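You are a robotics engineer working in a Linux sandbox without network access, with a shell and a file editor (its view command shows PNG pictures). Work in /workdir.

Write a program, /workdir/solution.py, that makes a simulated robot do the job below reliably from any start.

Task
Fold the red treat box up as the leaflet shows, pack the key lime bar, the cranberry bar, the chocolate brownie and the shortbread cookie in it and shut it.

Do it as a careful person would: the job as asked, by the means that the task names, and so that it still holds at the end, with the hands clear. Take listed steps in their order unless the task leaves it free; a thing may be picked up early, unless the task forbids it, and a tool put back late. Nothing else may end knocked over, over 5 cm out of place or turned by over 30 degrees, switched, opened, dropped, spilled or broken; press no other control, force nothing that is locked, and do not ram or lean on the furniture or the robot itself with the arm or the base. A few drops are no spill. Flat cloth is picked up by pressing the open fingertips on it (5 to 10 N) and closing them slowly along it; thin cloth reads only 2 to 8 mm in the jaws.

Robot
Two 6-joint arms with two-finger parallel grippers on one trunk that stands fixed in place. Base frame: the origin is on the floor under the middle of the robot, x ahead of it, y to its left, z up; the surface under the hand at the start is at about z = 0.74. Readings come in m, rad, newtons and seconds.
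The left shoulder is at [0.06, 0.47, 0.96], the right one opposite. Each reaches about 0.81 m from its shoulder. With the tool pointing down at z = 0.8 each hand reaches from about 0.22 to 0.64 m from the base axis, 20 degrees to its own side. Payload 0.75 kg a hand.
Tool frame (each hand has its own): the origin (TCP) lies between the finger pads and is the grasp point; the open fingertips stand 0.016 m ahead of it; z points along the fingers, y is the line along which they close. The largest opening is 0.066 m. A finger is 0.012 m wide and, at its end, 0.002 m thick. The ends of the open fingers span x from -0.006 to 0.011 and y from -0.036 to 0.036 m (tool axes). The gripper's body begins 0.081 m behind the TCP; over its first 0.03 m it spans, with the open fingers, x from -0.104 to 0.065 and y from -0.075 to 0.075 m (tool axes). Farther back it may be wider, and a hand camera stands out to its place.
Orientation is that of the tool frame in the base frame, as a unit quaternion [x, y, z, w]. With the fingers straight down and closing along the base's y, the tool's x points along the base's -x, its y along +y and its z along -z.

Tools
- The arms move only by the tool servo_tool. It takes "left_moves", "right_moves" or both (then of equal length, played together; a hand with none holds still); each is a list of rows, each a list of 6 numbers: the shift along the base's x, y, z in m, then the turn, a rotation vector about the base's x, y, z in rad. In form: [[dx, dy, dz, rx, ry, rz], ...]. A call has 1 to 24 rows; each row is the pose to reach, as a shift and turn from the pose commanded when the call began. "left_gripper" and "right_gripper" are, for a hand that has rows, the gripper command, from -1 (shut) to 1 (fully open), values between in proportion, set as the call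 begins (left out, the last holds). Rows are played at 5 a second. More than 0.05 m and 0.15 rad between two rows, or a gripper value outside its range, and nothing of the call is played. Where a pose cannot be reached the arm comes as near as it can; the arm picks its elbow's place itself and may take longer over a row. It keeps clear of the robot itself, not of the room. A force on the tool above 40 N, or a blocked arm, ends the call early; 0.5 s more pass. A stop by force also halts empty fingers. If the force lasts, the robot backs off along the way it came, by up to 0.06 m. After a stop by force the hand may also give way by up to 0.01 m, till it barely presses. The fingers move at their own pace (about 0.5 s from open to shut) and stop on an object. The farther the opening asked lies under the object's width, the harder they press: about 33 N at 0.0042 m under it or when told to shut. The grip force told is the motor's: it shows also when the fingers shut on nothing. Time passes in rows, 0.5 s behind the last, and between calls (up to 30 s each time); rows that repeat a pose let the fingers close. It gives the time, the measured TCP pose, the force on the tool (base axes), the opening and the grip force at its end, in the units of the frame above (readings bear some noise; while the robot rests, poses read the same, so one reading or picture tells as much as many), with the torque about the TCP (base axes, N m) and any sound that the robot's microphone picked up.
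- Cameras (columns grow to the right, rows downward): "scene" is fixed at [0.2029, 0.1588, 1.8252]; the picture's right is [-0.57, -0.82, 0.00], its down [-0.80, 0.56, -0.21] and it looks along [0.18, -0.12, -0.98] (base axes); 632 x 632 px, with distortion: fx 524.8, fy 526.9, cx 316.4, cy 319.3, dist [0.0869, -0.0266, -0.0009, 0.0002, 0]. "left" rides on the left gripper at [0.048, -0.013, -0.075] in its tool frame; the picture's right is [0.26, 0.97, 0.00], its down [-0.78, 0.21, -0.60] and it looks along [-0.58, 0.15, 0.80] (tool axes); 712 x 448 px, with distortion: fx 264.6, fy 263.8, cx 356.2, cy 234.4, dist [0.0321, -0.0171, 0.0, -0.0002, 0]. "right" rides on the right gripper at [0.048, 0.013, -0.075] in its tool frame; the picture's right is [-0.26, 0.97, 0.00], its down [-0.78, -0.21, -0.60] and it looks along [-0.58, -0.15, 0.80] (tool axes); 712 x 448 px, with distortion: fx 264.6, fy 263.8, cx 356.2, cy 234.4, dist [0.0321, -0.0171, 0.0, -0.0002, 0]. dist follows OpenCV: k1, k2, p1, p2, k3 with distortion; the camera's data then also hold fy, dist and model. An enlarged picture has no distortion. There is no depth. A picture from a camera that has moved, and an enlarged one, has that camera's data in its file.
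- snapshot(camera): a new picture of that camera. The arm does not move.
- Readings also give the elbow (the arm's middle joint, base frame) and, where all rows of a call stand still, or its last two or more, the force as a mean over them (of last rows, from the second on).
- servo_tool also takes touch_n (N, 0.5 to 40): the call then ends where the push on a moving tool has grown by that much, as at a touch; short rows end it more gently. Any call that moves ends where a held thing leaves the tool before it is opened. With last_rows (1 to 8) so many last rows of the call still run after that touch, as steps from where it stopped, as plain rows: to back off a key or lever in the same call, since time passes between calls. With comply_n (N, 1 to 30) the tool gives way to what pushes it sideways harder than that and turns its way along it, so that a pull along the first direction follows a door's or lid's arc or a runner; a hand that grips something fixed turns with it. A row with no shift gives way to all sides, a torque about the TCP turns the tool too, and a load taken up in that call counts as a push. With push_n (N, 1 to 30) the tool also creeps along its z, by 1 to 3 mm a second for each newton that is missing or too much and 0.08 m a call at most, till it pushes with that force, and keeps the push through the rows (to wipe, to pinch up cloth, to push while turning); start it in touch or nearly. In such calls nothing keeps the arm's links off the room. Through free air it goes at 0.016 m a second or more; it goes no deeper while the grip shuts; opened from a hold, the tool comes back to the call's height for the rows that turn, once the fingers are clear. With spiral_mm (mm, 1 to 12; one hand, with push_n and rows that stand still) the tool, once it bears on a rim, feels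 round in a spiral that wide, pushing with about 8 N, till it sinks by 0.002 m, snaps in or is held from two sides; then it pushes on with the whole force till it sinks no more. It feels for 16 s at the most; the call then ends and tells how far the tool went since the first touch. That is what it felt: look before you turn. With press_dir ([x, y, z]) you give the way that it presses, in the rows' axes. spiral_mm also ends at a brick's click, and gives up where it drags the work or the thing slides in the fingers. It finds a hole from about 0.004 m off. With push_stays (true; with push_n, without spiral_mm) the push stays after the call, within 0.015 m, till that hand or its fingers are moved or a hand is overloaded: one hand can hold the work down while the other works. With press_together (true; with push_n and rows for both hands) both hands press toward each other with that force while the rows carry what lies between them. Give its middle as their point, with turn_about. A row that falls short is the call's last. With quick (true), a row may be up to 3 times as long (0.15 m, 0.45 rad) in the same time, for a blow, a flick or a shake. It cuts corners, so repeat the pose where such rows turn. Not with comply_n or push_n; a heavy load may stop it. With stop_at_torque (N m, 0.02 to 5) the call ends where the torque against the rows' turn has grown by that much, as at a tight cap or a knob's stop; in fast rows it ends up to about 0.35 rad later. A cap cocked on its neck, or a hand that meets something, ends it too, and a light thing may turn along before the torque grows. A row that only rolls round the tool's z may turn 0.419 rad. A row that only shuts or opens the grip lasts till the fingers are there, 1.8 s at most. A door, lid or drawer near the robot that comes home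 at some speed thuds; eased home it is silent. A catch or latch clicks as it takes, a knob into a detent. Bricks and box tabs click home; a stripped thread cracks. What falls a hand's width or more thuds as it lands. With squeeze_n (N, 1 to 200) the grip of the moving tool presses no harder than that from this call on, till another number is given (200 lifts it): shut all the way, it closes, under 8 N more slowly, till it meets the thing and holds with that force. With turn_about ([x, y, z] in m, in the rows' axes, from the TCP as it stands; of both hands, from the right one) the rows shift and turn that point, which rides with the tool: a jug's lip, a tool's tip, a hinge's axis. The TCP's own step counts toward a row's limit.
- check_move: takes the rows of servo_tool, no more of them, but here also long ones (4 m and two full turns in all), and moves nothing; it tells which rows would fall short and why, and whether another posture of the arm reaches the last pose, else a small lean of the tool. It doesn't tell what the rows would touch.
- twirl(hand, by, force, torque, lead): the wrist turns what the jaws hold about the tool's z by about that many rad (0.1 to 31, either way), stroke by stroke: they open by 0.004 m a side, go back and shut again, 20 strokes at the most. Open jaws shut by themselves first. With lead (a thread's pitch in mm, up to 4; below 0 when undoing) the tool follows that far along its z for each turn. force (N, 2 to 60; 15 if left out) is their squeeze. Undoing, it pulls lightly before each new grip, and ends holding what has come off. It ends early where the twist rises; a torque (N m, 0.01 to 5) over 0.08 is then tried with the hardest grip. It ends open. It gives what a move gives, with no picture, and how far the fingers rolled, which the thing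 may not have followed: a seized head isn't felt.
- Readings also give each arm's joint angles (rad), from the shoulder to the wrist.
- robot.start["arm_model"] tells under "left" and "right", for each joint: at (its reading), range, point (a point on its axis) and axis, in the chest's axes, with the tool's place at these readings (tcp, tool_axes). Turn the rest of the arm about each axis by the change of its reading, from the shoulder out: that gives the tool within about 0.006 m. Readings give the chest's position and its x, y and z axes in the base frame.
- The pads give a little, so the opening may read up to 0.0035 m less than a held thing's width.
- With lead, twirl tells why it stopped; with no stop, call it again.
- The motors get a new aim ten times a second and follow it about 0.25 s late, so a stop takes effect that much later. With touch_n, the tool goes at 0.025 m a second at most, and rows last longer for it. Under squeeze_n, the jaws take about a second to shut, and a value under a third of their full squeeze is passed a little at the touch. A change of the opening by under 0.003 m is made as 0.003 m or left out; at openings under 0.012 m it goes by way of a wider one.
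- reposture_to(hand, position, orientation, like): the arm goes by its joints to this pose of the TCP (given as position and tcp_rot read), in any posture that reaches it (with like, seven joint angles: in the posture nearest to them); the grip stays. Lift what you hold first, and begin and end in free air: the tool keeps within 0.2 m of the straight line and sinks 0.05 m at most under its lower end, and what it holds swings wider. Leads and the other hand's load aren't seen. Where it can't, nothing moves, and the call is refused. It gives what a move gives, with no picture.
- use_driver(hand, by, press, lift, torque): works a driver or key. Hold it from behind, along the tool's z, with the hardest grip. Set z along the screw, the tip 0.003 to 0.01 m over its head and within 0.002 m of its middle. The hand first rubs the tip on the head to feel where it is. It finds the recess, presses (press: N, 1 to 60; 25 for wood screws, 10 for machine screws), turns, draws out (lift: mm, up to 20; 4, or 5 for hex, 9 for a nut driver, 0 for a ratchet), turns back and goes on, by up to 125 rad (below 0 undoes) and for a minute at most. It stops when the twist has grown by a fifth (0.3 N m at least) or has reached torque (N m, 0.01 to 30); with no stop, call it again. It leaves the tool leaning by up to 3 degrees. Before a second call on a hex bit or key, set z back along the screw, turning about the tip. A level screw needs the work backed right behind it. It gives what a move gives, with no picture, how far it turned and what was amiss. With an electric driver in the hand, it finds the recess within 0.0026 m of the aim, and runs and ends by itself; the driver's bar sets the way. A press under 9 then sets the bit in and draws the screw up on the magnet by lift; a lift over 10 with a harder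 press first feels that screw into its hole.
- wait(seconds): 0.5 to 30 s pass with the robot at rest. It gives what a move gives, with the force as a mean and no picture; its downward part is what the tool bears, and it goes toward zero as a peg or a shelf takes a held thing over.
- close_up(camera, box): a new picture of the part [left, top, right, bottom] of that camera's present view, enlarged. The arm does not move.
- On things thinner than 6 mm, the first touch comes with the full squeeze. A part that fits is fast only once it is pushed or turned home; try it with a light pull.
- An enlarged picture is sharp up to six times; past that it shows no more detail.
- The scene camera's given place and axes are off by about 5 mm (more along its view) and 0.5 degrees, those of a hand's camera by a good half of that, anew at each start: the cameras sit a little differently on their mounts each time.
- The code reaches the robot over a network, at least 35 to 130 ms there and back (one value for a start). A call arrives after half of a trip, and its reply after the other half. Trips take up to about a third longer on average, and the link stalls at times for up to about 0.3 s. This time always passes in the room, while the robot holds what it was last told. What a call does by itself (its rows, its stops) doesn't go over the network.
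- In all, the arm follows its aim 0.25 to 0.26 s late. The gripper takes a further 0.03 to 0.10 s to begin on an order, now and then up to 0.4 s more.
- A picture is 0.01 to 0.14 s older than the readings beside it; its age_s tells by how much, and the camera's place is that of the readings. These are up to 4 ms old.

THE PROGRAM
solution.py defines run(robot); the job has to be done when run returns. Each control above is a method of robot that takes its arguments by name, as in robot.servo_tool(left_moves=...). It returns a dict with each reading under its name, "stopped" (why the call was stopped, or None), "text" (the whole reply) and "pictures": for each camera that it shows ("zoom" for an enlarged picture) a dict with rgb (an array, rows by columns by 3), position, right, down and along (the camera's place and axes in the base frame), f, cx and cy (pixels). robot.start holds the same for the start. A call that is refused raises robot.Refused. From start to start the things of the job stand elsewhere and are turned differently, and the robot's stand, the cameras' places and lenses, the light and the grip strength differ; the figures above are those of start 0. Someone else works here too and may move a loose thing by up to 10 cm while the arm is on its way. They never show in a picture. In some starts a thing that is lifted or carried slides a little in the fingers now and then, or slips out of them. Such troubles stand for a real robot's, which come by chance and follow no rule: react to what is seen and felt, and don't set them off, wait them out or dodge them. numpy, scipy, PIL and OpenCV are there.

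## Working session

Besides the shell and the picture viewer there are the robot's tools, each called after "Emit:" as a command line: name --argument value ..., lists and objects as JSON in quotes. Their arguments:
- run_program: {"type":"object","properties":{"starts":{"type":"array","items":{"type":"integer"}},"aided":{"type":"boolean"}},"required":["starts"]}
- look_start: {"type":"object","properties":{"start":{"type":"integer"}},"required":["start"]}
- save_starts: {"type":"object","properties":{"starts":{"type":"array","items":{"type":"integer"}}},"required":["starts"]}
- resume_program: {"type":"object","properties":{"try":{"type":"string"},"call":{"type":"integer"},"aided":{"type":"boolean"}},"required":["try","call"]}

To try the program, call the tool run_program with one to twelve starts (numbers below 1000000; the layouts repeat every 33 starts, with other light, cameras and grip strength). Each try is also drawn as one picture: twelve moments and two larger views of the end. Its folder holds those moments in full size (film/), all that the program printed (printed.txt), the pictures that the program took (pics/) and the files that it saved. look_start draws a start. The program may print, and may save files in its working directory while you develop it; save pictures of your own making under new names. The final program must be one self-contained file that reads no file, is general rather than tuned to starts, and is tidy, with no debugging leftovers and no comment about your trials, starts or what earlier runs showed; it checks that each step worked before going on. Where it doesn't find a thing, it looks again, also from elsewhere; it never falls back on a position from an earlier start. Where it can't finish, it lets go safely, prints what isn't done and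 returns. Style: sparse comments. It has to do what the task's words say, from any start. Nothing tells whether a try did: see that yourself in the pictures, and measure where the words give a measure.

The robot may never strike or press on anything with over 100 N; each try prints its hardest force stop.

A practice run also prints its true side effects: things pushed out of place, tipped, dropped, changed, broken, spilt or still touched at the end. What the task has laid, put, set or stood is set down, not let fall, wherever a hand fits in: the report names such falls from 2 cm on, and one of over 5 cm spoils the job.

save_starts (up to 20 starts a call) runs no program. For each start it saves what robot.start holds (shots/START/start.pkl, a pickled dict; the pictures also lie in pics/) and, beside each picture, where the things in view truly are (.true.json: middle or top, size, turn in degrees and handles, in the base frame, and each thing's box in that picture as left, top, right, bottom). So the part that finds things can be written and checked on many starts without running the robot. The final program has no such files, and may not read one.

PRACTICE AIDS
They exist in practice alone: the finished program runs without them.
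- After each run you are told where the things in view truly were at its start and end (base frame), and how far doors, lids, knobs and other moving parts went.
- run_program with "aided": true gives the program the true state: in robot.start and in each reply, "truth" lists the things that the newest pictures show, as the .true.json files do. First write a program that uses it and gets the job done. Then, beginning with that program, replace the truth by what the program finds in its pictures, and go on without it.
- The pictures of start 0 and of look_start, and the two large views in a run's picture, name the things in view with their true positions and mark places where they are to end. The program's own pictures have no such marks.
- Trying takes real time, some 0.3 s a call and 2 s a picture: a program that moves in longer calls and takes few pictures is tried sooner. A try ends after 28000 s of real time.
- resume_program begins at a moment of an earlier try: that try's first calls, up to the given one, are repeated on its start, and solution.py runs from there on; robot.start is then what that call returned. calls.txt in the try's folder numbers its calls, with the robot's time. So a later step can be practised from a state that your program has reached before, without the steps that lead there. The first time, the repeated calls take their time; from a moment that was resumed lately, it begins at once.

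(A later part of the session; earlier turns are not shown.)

Emit:
run_program --starts '[3,6,13,15]' --aided true

```text
start 3: the program ran to its end; ended at 493 s after 281 calls; force stops 0; side effects: none; picture: runs/055_start3/film.png
truly, at the start (base frame, m): red treat box middle [0.505, 0.157, 0.741], turned 173.0 degrees; key lime bar middle [0.346, 0.375, 0.749], turned -109.0 degrees; red treat box inside top [0.505, 0.155, 0.743], turned 173.0 degrees; cranberry bar middle [0.614, 0.514, 0.749], turned -165.0 degrees; chocolate brownie middle [0.404, 0.469, 0.749], turned -91.0 degrees; shortbread cookie middle [0.399, -0.293, 0.749], turned 171.0 degrees; red treat box right front ear middle [0.408, 0.277, 0.741], turned to -0.0 degrees (shut 90.0, open 0.0); red treat box right lid wing middle [0.38, -0.039, 0.741], turned to 0.0 degrees (shut 90.0, open 0.0); red treat box right back ear middle [0.383, 0.066, 0.741], turned to 0.0 degrees (shut 90.0, open 0.0); red treat box inner wall middle [0.524, 0.316, 0.741], turned to 0.0 degrees (shut 90.0, open 0.0); red treat box wall top middle [0.521, 0.289, 0.741], turned to -0.0 degrees (shut 90.0, open 0.0); red treat box front wall middle [0.517, 0.262, 0.741], turned to -0.0 degrees (shut 90.0, open 0.0); red treat box lid middle [0.48, -0.048, 0.741], turned to 0.0 degrees (shut 90.0, open 0.0); red treat box right side middle [0.395, 0.17, 0.741], turned to 0.0 degrees (shut 90.0, open 0.0); red treat box back wall middle [0.492, 0.052, 0.741], turned to -0.0 degrees (shut 90.0, open 0.0); red treat box lid flap middle [0.469, -0.143, 0.741], turned to 0.0 degrees (shut 90.0, open 0.0)
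truly, at the end (base frame, m): red treat box middle [0.412, 0.145, 0.741], turned 169.0 degrees; key lime bar middle [0.346, 0.375, 0.749], turned -109.0 degrees; red treat box inside top [0.412, 0.143, 0.743], turned 169.0 degrees; cranberry bar middle [0.614, 0.514, 0.749], turned -165.0 degrees; chocolate brownie middle [0.404, 0.469, 0.749], turned -91.0 degrees; shortbread cookie middle [0.394, -0.345, 0.749], turned 161.0 degrees; red treat box inner wall middle [0.434, 0.26, 0.787], turned to 71.9 degrees (shut 90.0, open 0.0); red treat box wall top middle [0.436, 0.27, 0.765], turned to 24.2 degrees (shut 90.0, open 0.0); red treat box right front ear middle [0.37, 0.236, 0.767], turned to 81.9 degrees (shut 90.0, open 0.0); red treat box front wall middle [0.431, 0.246, 0.752], turned to 25.1 degrees (shut 90.0, open 0.0); red treat box left front ear middle [0.484, 0.214, 0.766], turned to 83.7 degrees (shut 90.0, open 0.0); red treat box lid flap middle [0.356, -0.152, 0.755], turned to 0.1 degrees (shut 90.0, open 0.0); red treat box right side middle [0.326, 0.161, 0.766], turned to 87.0 degrees (shut 90.0, open 0.0); red treat box left side middle [0.497, 0.129, 0.766], turned to 89.7 degrees (shut 90.0, open 0.0); red treat box left lid wing middle [0.472, -0.079, 0.75], turned to 0.5 degrees (shut 90.0, open 0.0); red treat box lid middle [0.374, -0.058, 0.749], turned to -0.7 degrees (shut 90.0, open 0.0)
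truly, parts that move: red treat box right front ear turns from 90 (shut) to 0 (open) degrees: -0 at the start, -27 to 139.7 on the way, 81.9 at the end; red treat box right lid wing turns from 90 (shut) to 0 (open) degrees: 0 at the start, 0 to 0.9 on the way, 0.9 at the end; red treat box right back ear turns from 90 (shut) to 0 (open) degrees: 0 at the start, -27 to 154.7 on the way, 89.5 at the end; red treat box inner wall turns from 90 (shut) to 0 (open) degrees: 0 at the start, 0 to 124.9 on the way, 71.9 at the end; red treat box wall top turns from 90 (shut) to 0 (open) degrees: -0 at the start, -3.9 to 64.7 on the way, 24.2 at the end; red treat box front wall turns from 90 (shut) to 0 (open) degrees: -0 at the start, -1.9 to 90.8 on the way, 25.1 at the end; red treat box lid turns from 90 (shut) to 0 (open) degrees: 0 at the start, -0.7 to 0.1 on the way, -0.7 at the end; red treat box right side turns from 90 (shut) to 0 (open) degrees: 0 at the start, 0 to 145.8 on the way, 87 at the end
the left hand is held up: stopped (left hand): the held thing left the tool; the commanded pose is now the measured one
                                  ^^^^^^^^^^^^^^^^^^^^^^^^^^^^^^^^^^^^
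RuntimeError: box mislocated

start 6: the program ran to its end; ended at 796 s after 437 calls; force stops 0; side effects: none; picture: runs/055_start6/film.png
truly, at the start (base frame, m): red treat box middle [0.409, 0.115, 0.741], turned 166.0 degrees; key lime bar middle [0.358, 0.38, 0.749], turned -28.0 degrees; red treat box inside top [0.408, 0.114, 0.743], turned 166.0 degrees; cranberry bar middle [0.621, 0.351, 0.749], turned -22.0 degrees; chocolate brownie middle [0.525, 0.341, 0.749], turned -155.0 degrees; shortbread cookie middle [0.569, -0.24, 0.749], turned -74.0 degrees; red treat box lid middle [0.358, -0.085, 0.741], turned to 0.0 degrees (shut 90.0, open 0.0); red treat box back wall middle [0.383, 0.013, 0.741], turned to -0.0 degrees (shut 90.0, open 0.0); red treat box right lid wing middle [0.26, -0.063, 0.741], turned to 0.0 degrees (shut 90.0, open 0.0); red treat box right back ear middle [0.276, 0.04, 0.741], turned to 0.0 degrees (shut 90.0, open 0.0); red treat box left lid wing middle [0.455, -0.112, 0.741], turned to 0.0 degrees (shut 90.0, open 0.0); red treat box lid flap middle [0.335, -0.178, 0.741], turned to 0.0 degrees (shut 90.0, open 0.0); red treat box left back ear middle [0.49, -0.014, 0.741], turned to 0.0 degrees (shut 90.0, open 0.0); red treat box inner wall middle [0.448, 0.271, 0.741], turned to 0.0 degrees (shut 90.0, open 0.0); red treat box right side middle [0.302, 0.142, 0.741], turned to 0.0 degrees (shut 90.0, open 0.0); red treat box wall top middle [0.441, 0.244, 0.741], turned to -0.0 degrees (shut 90.0, open 0.0)
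truly, at the end (base frame, m): red treat box middle [0.42, 0.088, 0.741], turned -178.0 degrees; key lime bar middle [0.358, 0.38, 0.749], turned -28.0 degrees; red treat box inside top [0.42, 0.086, 0.743], turned -178.0 degrees; cranberry bar middle [0.621, 0.351, 0.749], turned -22.0 degrees; chocolate brownie middle [0.525, 0.341, 0.749], turned -155.0 degrees; shortbread cookie middle [0.567, -0.283, 0.749], turned -84.0 degrees; red treat box inner wall middle [0.414, 0.214, 0.781], turned to 62.8 degrees (shut 90.0, open 0.0); red treat box lid flap middle [0.433, -0.214, 0.742], turned to 0.0 degrees (shut 90.0, open 0.0); red treat box wall top middle [0.414, 0.219, 0.756], turned to 29.1 degrees (shut 90.0, open 0.0); red treat box front wall middle [0.415, 0.193, 0.748], turned to 14.6 degrees (shut 90.0, open 0.0); red treat box left front ear middle [0.474, 0.173, 0.766], turned to 81.1 degrees (shut 90.0, open 0.0); red treat box right front ear middle [0.357, 0.168, 0.767], turned to 80.6 degrees (shut 90.0, open 0.0); red treat box lid middle [0.428, -0.118, 0.742], turned to -0.0 degrees (shut 90.0, open 0.0); red treat box right lid wing middle [0.328, -0.125, 0.742], turned to 0.4 degrees (shut 90.0, open 0.0); red treat box left lid wing middle [0.529, -0.117, 0.742], turned to 0.2 degrees (shut 90.0, open 0.0); red treat box left side middle [0.506, 0.092, 0.766], turned to 89.7 degrees (shut 90.0, open 0.0)
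truly, parts that move: red treat box lid turns from 90 (shut) to 0 (open) degrees: 0 at the start, -0.3 to 0.1 on the way, -0 at the end; red treat box back wall turns from 90 (shut) to 0 (open) degrees: -0 at the start, -1.6 to 2.5 on the way, 0 at the end; red treat box right lid wing turns from 90 (shut) to 0 (open) degrees: 0 at the start, 0 to 0.4 on the way, 0.4 at the end; red treat box right back ear turns from 90 (shut) to 0 (open) degrees: 0 at the start, -39.9 to 153.1 on the way, 89.4 at the end; red treat box left lid wing turns from 90 (shut) to 0 (open) degrees: 0 at the start, 0 to 0.3 on the way, 0.2 at the end; red treat box lid flap turns from 90 (shut) to 0 (open) degrees: 0 at the start, 0 to 0 on the way, 0 at the end; red treat box left back ear turns from 90 (shut) to 0 (open) degrees: 0 at the start, -71.6 to 149.1 on the way, 86.9 at the end; red treat box inner wall turns from 90 (shut) to 0 (open) degrees: 0 at the start, 0 to 125.2 on the way, 62.8 at the end
STOPPED fold_front could not lock the front wall's tabs

start 13: the program ran to its end; ended at 701 s after 396 calls; force stops 1, the hardest at 40 N; side effects: none; picture: runs/055_start13/film.png
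truly, at the start (base frame, m): red treat box middle [0.435, 0.116, 0.741], turned 176.0 degrees; key lime bar middle [0.416, 0.394, 0.749], turned 129.0 degrees; red treat box inside top [0.435, 0.114, 0.743], turned 176.0 degrees; cranberry bar middle [0.659, 0.356, 0.749], turned 47.0 degrees; chocolate brownie middle [0.645, 0.135, 0.749], turned -11.0 degrees; shortbread cookie middle [0.401, -0.267, 0.749], turned -61.0 degrees; red treat box inner wall middle [0.446, 0.276, 0.741], turned to 0.0 degrees (shut 90.0, open 0.0); red treat box wall top middle [0.444, 0.249, 0.741], turned to -0.0 degrees (shut 90.0, open 0.0); red treat box right back ear middle [0.318, 0.018, 0.741], turned to 0.0 degrees (shut 90.0, open 0.0); red treat box right lid wing middle [0.321, -0.086, 0.741], turned to 0.0 degrees (shut 90.0, open 0.0); red treat box front wall middle [0.442, 0.222, 0.741], turned to -0.0 degrees (shut 90.0, open 0.0); red treat box right front ear middle [0.332, 0.231, 0.741], turned to -0.0 degrees (shut 90.0, open 0.0); red treat box lid middle [0.422, -0.09, 0.741], turned to 0.0 degrees (shut 90.0, open 0.0); red treat box back wall middle [0.428, 0.011, 0.741], turned to -0.0 degrees (shut 90.0, open 0.0); red treat box left front ear middle [0.553, 0.216, 0.741], turned to -0.0 degrees (shut 90.0, open 0.0); red treat box right side middle [0.325, 0.123, 0.741], turned to -0.0 degrees (shut 90.0, open 0.0)
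truly, at the end (base frame, m): red treat box middle [0.416, 0.086, 0.741], turned 180.0 degrees; key lime bar middle [0.416, 0.394, 0.749], turned 129.0 degrees; red treat box inside top [0.416, 0.084, 0.743], turned 180.0 degrees; cranberry bar middle [0.659, 0.356, 0.749], turned 47.0 degrees; chocolate brownie middle [0.645, 0.135, 0.749], turned -11.0 degrees; shortbread cookie middle [0.398, -0.341, 0.749], turned -71.0 degrees; red treat box inner wall middle [0.417, 0.217, 0.782], turned to 21.4 degrees (shut 90.0, open 0.0); red treat box lid flap middle [0.414, -0.216, 0.742], turned to 0.4 degrees (shut 90.0, open 0.0); red treat box wall top middle [0.417, 0.216, 0.755], turned to 55.6 degrees (shut 90.0, open 0.0); red treat box front wall middle [0.417, 0.191, 0.747], turned to 12.7 degrees (shut 90.0, open 0.0); red treat box right front ear middle [0.358, 0.168, 0.767], turned to 82.4 degrees (shut 90.0, open 0.0); red treat box left front ear middle [0.475, 0.169, 0.766], turned to 79.8 degrees (shut 90.0, open 0.0); red treat box lid middle [0.415, -0.12, 0.742], turned to -0.0 degrees (shut 90.0, open 0.0); red treat box right lid wing middle [0.314, -0.123, 0.742], turned to 0.5 degrees (shut 90.0, open 0.0); red treat box left lid wing middle [0.515, -0.124, 0.742], turned to 0.2 degrees (shut 90.0, open 0.0); red treat box right side middle [0.329, 0.086, 0.766], turned to 87.4 degrees (shut 90.0, open 0.0)
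truly, parts that move: red treat box inner wall turns from 90 (shut) to 0 (open) degrees: 0 at the start, -11.7 to 124.8 on the way, 21.4 at the end; red treat box wall top turns from 90 (shut) to 0 (open) degrees: -0 at the start, -3.5 to 109.6 on the way, 55.6 at the end; red treat box right back ear turns from 90 (shut) to 0 (open) degrees: 0 at the start, -36.4 to 152.3 on the way, 88.6 at the end; red treat box right lid wing turns from 90 (shut) to 0 (open) degrees: 0 at the start, 0 to 0.6 on the way, 0.5 at the end; red treat box front wall turns from 90 (shut) to 0 (open) degrees: -0 at the start, -1.8 to 90.6 on the way, 12.7 at the end; red treat box right front ear turns from 90 (shut) to 0 (open) degrees: -0 at the start, -36.4 to 140.7 on the way, 82.4 at the end; red treat box lid turns from 90 (shut) to 0 (open) degrees: 0 at the start, -0.4 to 0.1 on the way, -0 at the end; red treat box back wall turns from 90 (shut) to 0 (open) degrees: -0 at the start, -1.3 to 5.4 on the way, 0 at the end
lock the front wall's tabs: stopped in row 2 (right hand): the force on the tool passed its limit at 40 N (the readings are from after the stop); the commanded pose is now the measured one
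STOPPED fold_front could not lock the front wall's tabs

start 15: the program ran to its end; ended at 514 s after 296 calls; force stops 0; side effects: none; picture: runs/055_start15/film.png
truly, at the start (base frame, m): red treat box middle [0.404, 0.08, 0.741], turned -179.0 degrees; key lime bar middle [0.394, 0.336, 0.749], turned 65.0 degrees; red treat box inside top [0.404, 0.078, 0.743], turned -179.0 degrees; cranberry bar middle [0.309, 0.42, 0.749], turned 56.0 degrees; chocolate brownie middle [0.677, 0.266, 0.749], turned -150.0 degrees; shortbread cookie middle [0.474, -0.334, 0.749], turned -168.0 degrees; red treat box back wall middle [0.406, -0.026, 0.741], turned to -0.0 degrees (shut 90.0, open 0.0); red treat box right back ear middle [0.296, -0.027, 0.741], turned to 0.0 degrees (shut 90.0, open 0.0); red treat box right lid wing middle [0.308, -0.131, 0.741], turned to 0.0 degrees (shut 90.0, open 0.0); red treat box lid middle [0.408, -0.126, 0.741], turned to 0.0 degrees (shut 90.0, open 0.0); red treat box right side middle [0.294, 0.078, 0.741], turned to 0.0 degrees (shut 90.0, open 0.0); red treat box left back ear middle [0.517, -0.023, 0.741], turned to 0.0 degrees (shut 90.0, open 0.0); red treat box inner wall middle [0.401, 0.24, 0.741], turned to 0.0 degrees (shut 90.0, open 0.0); red treat box left lid wing middle [0.509, -0.128, 0.741], turned to 0.0 degrees (shut 90.0, open 0.0); red treat box lid flap middle [0.41, -0.222, 0.741], turned to 0.0 degrees (shut 90.0, open 0.0); red treat box wall top middle [0.402, 0.213, 0.741], turned to -0.0 degrees (shut 90.0, open 0.0)
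truly, at the end (base frame, m): red treat box middle [0.421, 0.137, 0.741], turned 170.0 degrees; key lime bar middle [0.39, 0.374, 0.749], turned -18.0 degrees; red treat box inside top [0.421, 0.135, 0.743], turned 170.0 degrees; cranberry bar middle [0.309, 0.42, 0.749], turned 56.0 degrees; chocolate brownie middle [0.677, 0.266, 0.749], turned -150.0 degrees; shortbread cookie middle [0.474, -0.334, 0.749], turned -168.0 degrees; red treat box inner wall middle [0.443, 0.254, 0.784], turned to 71.7 degrees (shut 90.0, open 0.0); red treat box wall top middle [0.445, 0.263, 0.761], turned to 27.8 degrees (shut 90.0, open 0.0); red treat box right front ear middle [0.38, 0.228, 0.766], turned to 82.3 degrees (shut 90.0, open 0.0); red treat box front wall middle [0.44, 0.239, 0.75], turned to 20.4 degrees (shut 90.0, open 0.0); red treat box left front ear middle [0.493, 0.207, 0.766], turned to 81.7 degrees (shut 90.0, open 0.0); red treat box lid flap middle [0.367, -0.16, 0.759], turned to 0.1 degrees (shut 90.0, open 0.0); red treat box right side middle [0.336, 0.152, 0.766], turned to 89.7 degrees (shut 90.0, open 0.0); red treat box left lid wing middle [0.482, -0.087, 0.752], turned to 0.4 degrees (shut 90.0, open 0.0); red treat box left side middle [0.507, 0.121, 0.766], turned to 89.4 degrees (shut 90.0, open 0.0); red treat box lid middle [0.384, -0.066, 0.752], turned to -0.6 degrees (shut 90.0, open 0.0)
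truly, parts that move: red treat box back wall turns from 90 (shut) to 0 (open) degrees: -0 at the start, -0.1 to 18.6 on the way, 5 at the end; red treat box right back ear turns from 90 (shut) to 0 (open) degrees: 0 at the start, -45.3 to 154.1 on the way, 89.4 at the end; red treat box right lid wing turns from 90 (shut) to 0 (open) degrees: 0 at the start, 0 to 0.9 on the way, 0.9 at the end; red treat box lid turns from 90 (shut) to 0 (open) degrees: 0 at the start, -0.6 to 0.1 on the way, -0.6 at the end; red treat box right side turns from 90 (shut) to 0 (open) degrees: 0 at the start, 0 to 150.9 on the way, 89.7 at the end; red treat box left back ear turns from 90 (shut) to 0 (open) degrees: 0 at the start, -70.1 to 153.9 on the way, 89.4 at the end; red treat box inner wall turns from 90 (shut) to 0 (open) degrees: 0 at the start, 0 to 124.1 on the way, 71.7 at the end; red treat box left lid wing turns from 90 (shut) to 0 (open) degrees: 0 at the start, 0 to 0.4 on the way, 0.4 at the end
fold the ears in: the right hand cannot reach [ 0.536 -0.005  0.754]
fold the ears in: the right hand cannot reach [ 0.536 -0.005  0.754]
the left hand is held up: stopped (left hand): the held thing left the tool; the commanded pose is now the measured one
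                                  ^^^^^^^^^^^^^^^^^^^^^^^^^^^^^^^^^^^^
RuntimeError: box mislocated
```

```bash
cd /workdir && ls && wc -l lib/*.py
```

```text
__pycache__
exp
lib
mk
old
pics
runs
shots
solution.py
start0
tools
view
  327 lib/a_core.py
  326 lib/b_see.py
   97 lib/b_treat.py
  181 lib/c_bench.py
  296 lib/d_fold.py
  114 lib/dev.py
  186 lib/e_pack.py
  159 lib/f_job.py
   24 lib/k0.py
 1710 total
```

```bash
cd /workdir && cat lib/d_fold.py
```

```text
# ---------------------------------------------------------------- folding

# How a flap is folded: by which hand and with its camera on which side; where along the crease (mm) and with what
# slant it is prised and laid over; where the other hand pins the box; the angle to go to, and the one that stays.
Flap = namedtuple("Flap", "hand camera prise_at prise_lean span fold_at fold_lean pin_at over stays")
FLAPS = {"far side": Flap("left", (0, -1), -64, (0, 8), 0.059, -30, (15, 35), 50, 150, 90),
         "near side": Flap("left", (0, -1), -10, (0, 8), 0.059, -25, (-15, 42), 50, 150, 90),
         "far wing": Flap("right", (0, 1), 235, (0, -12), 0.057, 240, (15, -30), 152, 160, 90),
         "near wing": Flap("right", (0, 1), 235, (0, -8), 0.057, 240, (-15, -42), 152, 160, 90),
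         "flap": Flap("right", (1, 0), 0, (0, 0), 0.057, 0, (0, -25), 145, 116, 66)}
PRISED = 11


class Crease:
    """A crease of a panel that lies on the table, at one place along it."""

    def __init__(self, box, name, along, width=None):
        _, way, distance, outline = PANELS[name]
        self.name, self.out, self.width = name, box.R @ way, width or (outline @ way[:2]).max() - distance
        self.torque = 1.4 * np.ptp(outline @ abs(cross(way, UP))[:2])
        self.origin = box.p + self.out * distance + box.R @ abs(cross(way, UP)) * along / 1000 + UP * CARD

    def at(self, out, up):
        return self.origin + self.out * out + UP * up

    def turn(self, degrees):
        return rot(cross(self.out, UP) * np.radians(degrees))


def bulge(axes, outward, way, rise):
    """How far the finger on the outward side stands out that way from its tip, up to this height over it."""
    back, sense = np.linspace(0, 0.05, 26)[:, None], np.sign(axes[:, 1] @ outward)
    corners = np.vstack([([x, y * sense, 0] + back * [wider, thicker * sense, -1]) @ axes.T
                         for x, wider in ((-0.0045, -0.39), (0.0045, 0.21)) for y, thicker in ((0, 0.07), (0.002, 0.41))])
    return (corners[corners[:, 2] < rise] @ way).max()


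def on_inner_wall(front, top, inner, down):
    """Box y and z (mm) of the inner wall's face, this far down from its crease, and the way into that face."""
    a, b, c = np.cumsum([front, top, inner])
    return (np.array([-81.5 - 48.1 * cos(a) - 6.8 * cos(b) - down * cos(c) - 2 * sin(c),
                      1.5 + 48.1 * sin(a) + 6.8 * sin(b) + down * sin(c) - 2 * cos(c)]), np.array([sin(c), cos(c)]))


class Folding(Bench):
    """The moves that fold the box. Creases spring back, so each is bent well past the angle that is to stay."""

    def drag_box(self):
        """Slides the box to its place under both hands' fingertips."""
        box = self.box
        spots = {"left": touching(box.at(0, -25 if box.angles["front"] else -105, 2),
                                  self.tool(-15, 25 if box.angles["front"] else 15, (0, -1))),
                 "right": touching(box.at(0, 150, 2), self.tool(-15, -25, (0, 1)))}
        if box.angles["back"]:
            del spots["right"]
        for hand, pose in spots.items():
            self.approach(hand, pose, 0, 0.07)
        self.press(9, **spots)
        turn, rows = rotvec(PLACE.R @ box.R.T), {}
        count = 2 + int((np.linalg.norm(PLACE.p - box.p) + 0.15 * np.linalg.norm(turn)) / 0.007)
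        for hand, pose in spots.items():
            points = [box.p + (PLACE.p - box.p) * part + rot(turn * part) @ (pose.p - box.p)
                      for part in np.linspace(0, 1, count + 1)]
            rows[hand] = [Pose(b, pose.R, unit(b - a + UP * 1e-5) * 3.5 - UP * 9) for a, b in zip(points, points[1:])]
        self.body.move(**rows)
        self.box = PLACE.folded(box.angles)
        self.lift(*spots)

    def pin(self, hand, y, lean=40):
        """Pins the box to the table with shut fingers."""
        pose = touching(self.box.at(0, y, 1.5), self.tool(0, INWARD[hand] * lean, (0, -INWARD[hand])))
        self.approach(hand, pose, 0, 0.07)
        self.press(22, **{hand: pose})

    def pin_front(self, force):
        pose = Pose(self.box.at(0, -75, 52), self.tool(0, 45, (1, 0)))
        self.approach("left", pose, 0)
        self.press(force, left=pose)
        return pose

    def prise(self, hand, crease, axes, span, tilt, squeeze):
        """Gives a flat flap a first set: one fingertip pins the card behind the crease, the other squeezes the
        flap's edge, and the hand tilts about the first. Tells whether the edge came along."""
        arm = self.body[hand]

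        def astride(inner, degrees, opening, force=(0, 0, 0)):
            turn = crease.turn(degrees)
            return Pose(inner + turn @ crease.out * opening / 2, turn @ axes, force)

        start = astride(crease.at(crease.width - span, -0.0005), -2.5, span + 0.007)
        self.approach(hand, start, span + 0.007)
        self.press(21, **{hand: start})
        self.body.grip(hand, span - 0.014, 12, 4)
        inner = arm.actual().p - crease.out * arm.opening / 2
        inner[2] = TABLE + 0.002
        force = -crease.out * 3 - UP * 22
        self.body.move(**{hand: [(astride(inner, a, arm.opening - 0.002, force), 0.006) for a in (-1, 0.5, 2)]})
        # The joints' friction takes a part of the weight, and only a firmly pinned card bears a firm squeeze.
        force -= UP * np.clip(29 - arm.felt[2], 0, 12)
        self.body.move(**{hand: [arm.goal().pressing(force)]})
        self.body.grip(hand, span - 0.018, squeeze, 3)
        opening = arm.opening
        self.body.move(**{hand: [(astride(inner, a, opening - 0.002, force), 0.006) for a in np.linspace(2, tilt, 4)[1:]]})
        self.body.wait(2)
        held = arm.opening > span - 0.016
        self.body.move(**{hand: [(astride(inner, a, opening - 0.001, -UP * 18), 0.008) for a in (tilt, tilt * 0.7, tilt * 0.4)]})
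        self.body.open(hand, span + 0.007)
        self.lift(hand)
        return held

    def hook(self, hand, crease, axes, gap):
        """Sets one open finger under a raised flap's edge. Gives the hand's pose for each angle of the flap."""
        upright = np.degrees(np.arctan2(-axes[2, 2], -axes[:, 2] @ crease.out))
        outer = axes[:, 1] * np.sign(axes[:, 1] @ crease.out) * 0.033

        def pose(angle, pull=0, squeeze=0, depth=0.009):
            radial, onward = crease.turn(angle) @ crease.out, crease.turn(angle) @ UP
            edge = crease.at(0, -CARD / 2) + radial * crease.width - onward * CARD / 2
            tip = edge - crease.turn(max(angle, upright)) @ crease.out * depth
            return touching(tip - outer, axes, onward * pull - radial * squeeze)

        start = pose(gap).shifted(crease.out * 0.011)
        self.approach(hand, start, 0.066, 0.07)
        self.body.move(**{hand: [start.shifted(UP * 0.015), (start, 0.005), (pose(gap, 0, 3), 0.004)]})
        return pose

    def overfold(self, hand, crease, axes, angle):
        """Lays a prised flap over to this angle, keeps it there till the crease has set, and lets it back."""
        arm, pose = self.body[hand], self.hook(hand, crease, axes, PRISED)
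        force = pull = crease.torque / (crease.width - 0.005)
        self.body.move(**{hand: [(pose(a, pull * min(a / 40, 1), np.interp(a, [40, 80], [4, 0])), 0.008)
                                 for a in np.linspace(18, angle - 6, 18)]})
        while force < 19:
            lag = (pose(angle).p - arm.actual().p) @ crease.turn(angle) @ UP + 0.0015
            if lag < 0.001:
                break
            force += min(lag * 700, 4)
            self.body.move(**{hand: [pose(angle - 3, force)]})
        self.body.wait(7)
        self.body.move(**{hand: [(pose(a, pull * max(a - 95, 0) / 70), 0.012)
                                 for a in np.linspace(angle, angle / 2, 8)[1:]]})
        self.lift(hand)

    def fold_ear(self, hand, side, end, now, angle):
        """Comes down astride an ear and sweeps it in, pushing low down so that its side wall stays upright."""
        axes, opening = self.tool(0, -end * 40, (0, end)), 0.044
        outward = self.box.way(side, 0)

        def spot(degrees):
            return self.box.at(side * (87 - 42 * sin(degrees)), end * (78 + 42 * cos(degrees)), 14)

        def pose(degrees, push=0):
            onward = self.box.way(-side * cos(degrees), -end * sin(degrees))
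            tip = spot(degrees) - onward * (bulge(axes, outward, onward, 0.031) + CARD / 2)
            return Pose(tip - outward * opening / 2, axes, onward * push)

        start = Pose(spot(now - 5), axes) if now < 30 else pose(30)
        self.approach(hand, start, opening, 0.07)
        sweep = np.linspace(min(now, 40), angle, 2 + int((angle - min(now, 40)) / 12))
        self.body.move(**{hand: [start.shifted(UP * 0.035), (start, 0.01), *[(pose(a, 1.5), 0.009) for a in sweep]]})
        self.body.wait(6)
        self.body.move(**{hand: [(pose(a), 0.012) for a in np.linspace(angle, 55, 8)[1:]]})
        self.lift(hand)

    def astride_front(self, spot, finger, lean, opening=66, force=(0, 0)):
        """The left hand's pose with its outer (-1) or its inner (1) fingertip at this box y and z."""
        y, z = np.array(spot) - finger * opening / 2 * np.array([cos(lean), sin(lean)])
        return Pose(self.box.at(0, y, z), self.tool(0, lean, (1, 0)), self.box.way(0, *force))

    def raise_front(self):
        """Stands the front wall up against the ears, and creases its top strip down over them."""
        def pushing(front, top, inner, down, push):
            spot, into = on_inner_wall(front, top, inner, down)
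            return self.astride_front(spot, -1, 30, force=into * push), 0.008

        pose = self.hook("left", Crease(self.box, "front", 0, 0.0998), self.tool(0, 30, (1, 0)), 5)
        self.body.move(left=[(pose(a, np.interp(a, [0, 20, 90], [0, 2.5, 3]), np.interp(a, [20, 50], [2, 0]),
                                   np.interp(a, [10, 40], [0.009, 0.014])), 0.012) for a in np.linspace(9, 90, 17)])
        self.body.move(left=[pushing(91, top, 3, down, push) for top, down, push in ((15, 26, 6), (35, 20, 9), (55, 18, 10))])
        self.body.move(left=[pushing(91, top, inner, 19, 11) for top, inner in ((75, 4), (95, 6), (97, 18))])
        self.body.wait(5)
        self.body.move(left=[pushing(front, top, 5, 24, 0) for front, top in ((88, 80), (75, 65), (55, 52), (45, 45))])
        self.lift("left", height=0.04)

    def roll_front(self):
        """One finger rolls the inner wall down over the ears while the other backs the front wall, till they pinch."""
        def pushing(front, top, inner, down, push):
            spot, into = on_inner_wall(front, top, inner, down)
            return self.astride_front(spot, 1, 5, force=into * push), 0.008

        start = pushing(42, 50, 5, 28, 0)[0]
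        self.approach("left", start, 0.066, 0.04)
        self.body.move(left=[start, *[pushing(*step) for step in (
            (65, 62, 5, 30, 2), (85, 70, 8, 32, 4), (91, 90, 10, 34, 6), (91, 94, 25, 37, 6), (91, 94, 38, 39, 6))]])
        for inner in (38, 50, 62):
            spot, into = on_inner_wall(90, 94, inner, 39)
            opening = spot[0] + 83
            rows = self.body.trace("left", [(self.astride_front(spot, 1, 5, opening, (0, into[1] * 5)), 0.006)])
            self.body.play({"left": rows}, {"left": opening / 1000}, slips=True)
        rows = self.body.trace("left", [(self.astride_front((-83, 13), -1, 5, 9), 0.002)])
        self.body.play({"left": rows}, {"left": 0}, slips=True, squeeze_n=200)
        self.body.wait(2)

    def seat_tabs(self):
        """Rocks the pinching hand, so that its inner finger draws the inner wall down till the tabs click."""
        for lean in (0, -5, -10, -14, 0, 12, 20, 10, 0, -6, -12, -17, 5, 22, 5, -8, -18):
            rows = self.body.trace("left", [(self.astride_front((-83, 13), -1, lean, 9, (0, -4)), 0.002)])
            self.body.play({"left": rows}, slips=True)
            if self.body.clicks >= 2 and lean < -10:
                break
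        self.body.move(left=[self.body["left"].goal().pressing((0, 0, 0))])
        self.body.open("left", 0.04)
        self.lift("left")

    def lift_lid(self):
        """Takes the lid by a wing and lifts it, so that the back wall's crease sets."""
        def pose(degrees, pull=0):
            spot = self.box.at(76, 81.5 + 135 * cos(degrees) - 22 * sin(degrees), 135 * sin(degrees) + 22 * cos(degrees))
            return Pose(spot, self.tool(-5, np.interp(degrees, [0, 60], [-18, -2]), (0, -1)),
                        self.box.way(0, -sin(degrees), cos(degrees)) * pull)

        self.approach("right", pose(0), 0.03, 0.06)
        self.body.move(right=[(pose(0), 0.012)])
        self.body.grip("right", 0, 10)
        self.body.move(right=[(pose(a, 2), 0.012) for a in np.linspace(5, 58, 11)])
        self.body.wait(3)
        self.body.move(right=[(pose(a), 0.015) for a in np.linspace(52, 32, 5)])
        self.body.open("right", 0.03)
        self.lift("right", height=0.09)
        self.rest("right")

    def behind_lid(self, back, lid, push=0, forward=0):
        """The pose of the right fingertips on the lid's outside."""
        both, out = back + lid, np.interp(back, [60, 85], [135, 100])
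        spot = self.box.at(0, 81.5 + 48 * cos(back) + out * cos(both) + 2 * sin(both),
                           1.5 + 48 * sin(back) + out * sin(both) - 2 * cos(both))
        into, axes = self.box.way(0, -sin(both), cos(both)), self.tool(0, -52, (0, 1))
        return Pose(spot - into * 0.0045 * abs(axes[:, 0] @ into), axes, into * push + self.box.way(0, -forward))

    def push_back_up(self, angle):
        """Pushes the back wall up to this angle from behind the lid."""
        now = min(self.box.angles["back"], 50)
        start = self.behind_lid(now - 10, 0)
        self.approach("right", start.shifted(self.box.way(0, 0.05)), 0, 0.06)
        self.body.move(right=[start.shifted(self.box.way(0, 0.05)), start,
                              *[(self.behind_lid(a, 5, 1.5), 0.018) for a in np.linspace(now - 3, angle, 11)]])

    def raise_back(self):
        self.push_back_up(93)
        self.body.wait(5)
        self.body.move(right=[*[(self.behind_lid(a, 0), 0.025) for a in np.linspace(85, 40, 6)],
                              self.behind_lid(40, 0).shifted(self.box.way(0, 0.06))])

    def on_flap(self, gape, flap, push=0, close=0, lean=None):
        """The left hand's pose astride the lid's front corner, one fingertip on the flap and one on the lid, with
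        the lid this far from shut; push is toward the hinge."""
        along, shut = np.array([cos(gape), -sin(gape)]), np.array([-sin(gape), -cos(gape)])
        spot = [81, 49.5] - along * (153.2 + 19 * cos(flap) + 2 * sin(flap)) + shut * (19 * sin(flap) - 2 * cos(flap))
        return self.astride_front(spot, -1, lean or 55 - gape, 25, along * push + shut * close)

    def swing_lid(self):
        """Brings the lid forward, while the other hand pins the front wall."""
        pin = self.pin_front(14)
        self.push_back_up(91)
        self.body.move(right=[(self.behind_lid(91, a, 2.5, 1), 0.014) for a in (18, 30, 42, 54)])
        self.body.move(left=[pin, pin.shifted(self.box.way(0, -0.04, 0.035))])

    def tuck_flap(self):
        """One hand backs the box while the other bends the flap in and lowers it behind the front wall."""
        first = self.on_flap(37, 65, lean=45)
        self.body.move({"left": 0.025}, left=[
            first.shifted(self.box.way(0, -0.045, 0.025)), first.shifted(self.box.way(0, -0.006, 0.012)),
            (first, 0.005), (self.on_flap(33, 70, 1, 1.2, 45), 0.005)])
        stop = Pose(self.box.at(0, 84.5, 41), self.body["right"].goal().R)
        self.body.move(right=[self.behind_lid(88, 35), stop.shifted(self.box.way(0, 0.023, 0.05)),
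                              stop.shifted(self.box.way(0, 0.015)), (stop.shifted(self.box.way(0, 0.003)), 0.004)])
        self.body.move(left=[(self.on_flap(32, 70, 1, 1.2), 0.005)])
        steps = np.repeat([(31, 80, 4), (28, 92, 6), (24, 102, 8), (20, 106, 8), (16, 106, 8), (13, 106, 8),
                           (10, 106, 8), (10, 106, 8), (10, 100, 4), (10, 96, 0), (10, 90, 0)], 2, 0)
        self.body.move(left=[(self.on_flap(gape, flap, push, 0.8), 0.1) for gape, flap, push in steps],
                       right=[(stop.pressing(self.box.way(0, -push * cos(gape))), 0.1) for gape, _, push in steps])
        self.body.move(left=[(self.astride_front((-57, 74), 1, lean, 25, (0, -1.5)), 0.008) for lean in (40, 0)])
        self.press_lid()
        self.body.move(right=[stop.shifted(self.box.way(0, 0.03, 0.01))])
        self.lift("left")
        self.body.move(right=[stop.shifted(self.box.way(0, 0.08, 0.08))])

    def press_lid(self):
        """Presses the lid flush: one fingertip is on it, and the other lands on the front wall."""
        for force in (3, 6, 9, 13):
            self.body.move(left=[(self.astride_front((-77, 51), -1, 0, 25, (0, -force)), 0.005)])
            if self.box.local(self.body["left"].actual().p)[2] < 52.5:
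                break
        self.body.wait(5)
```

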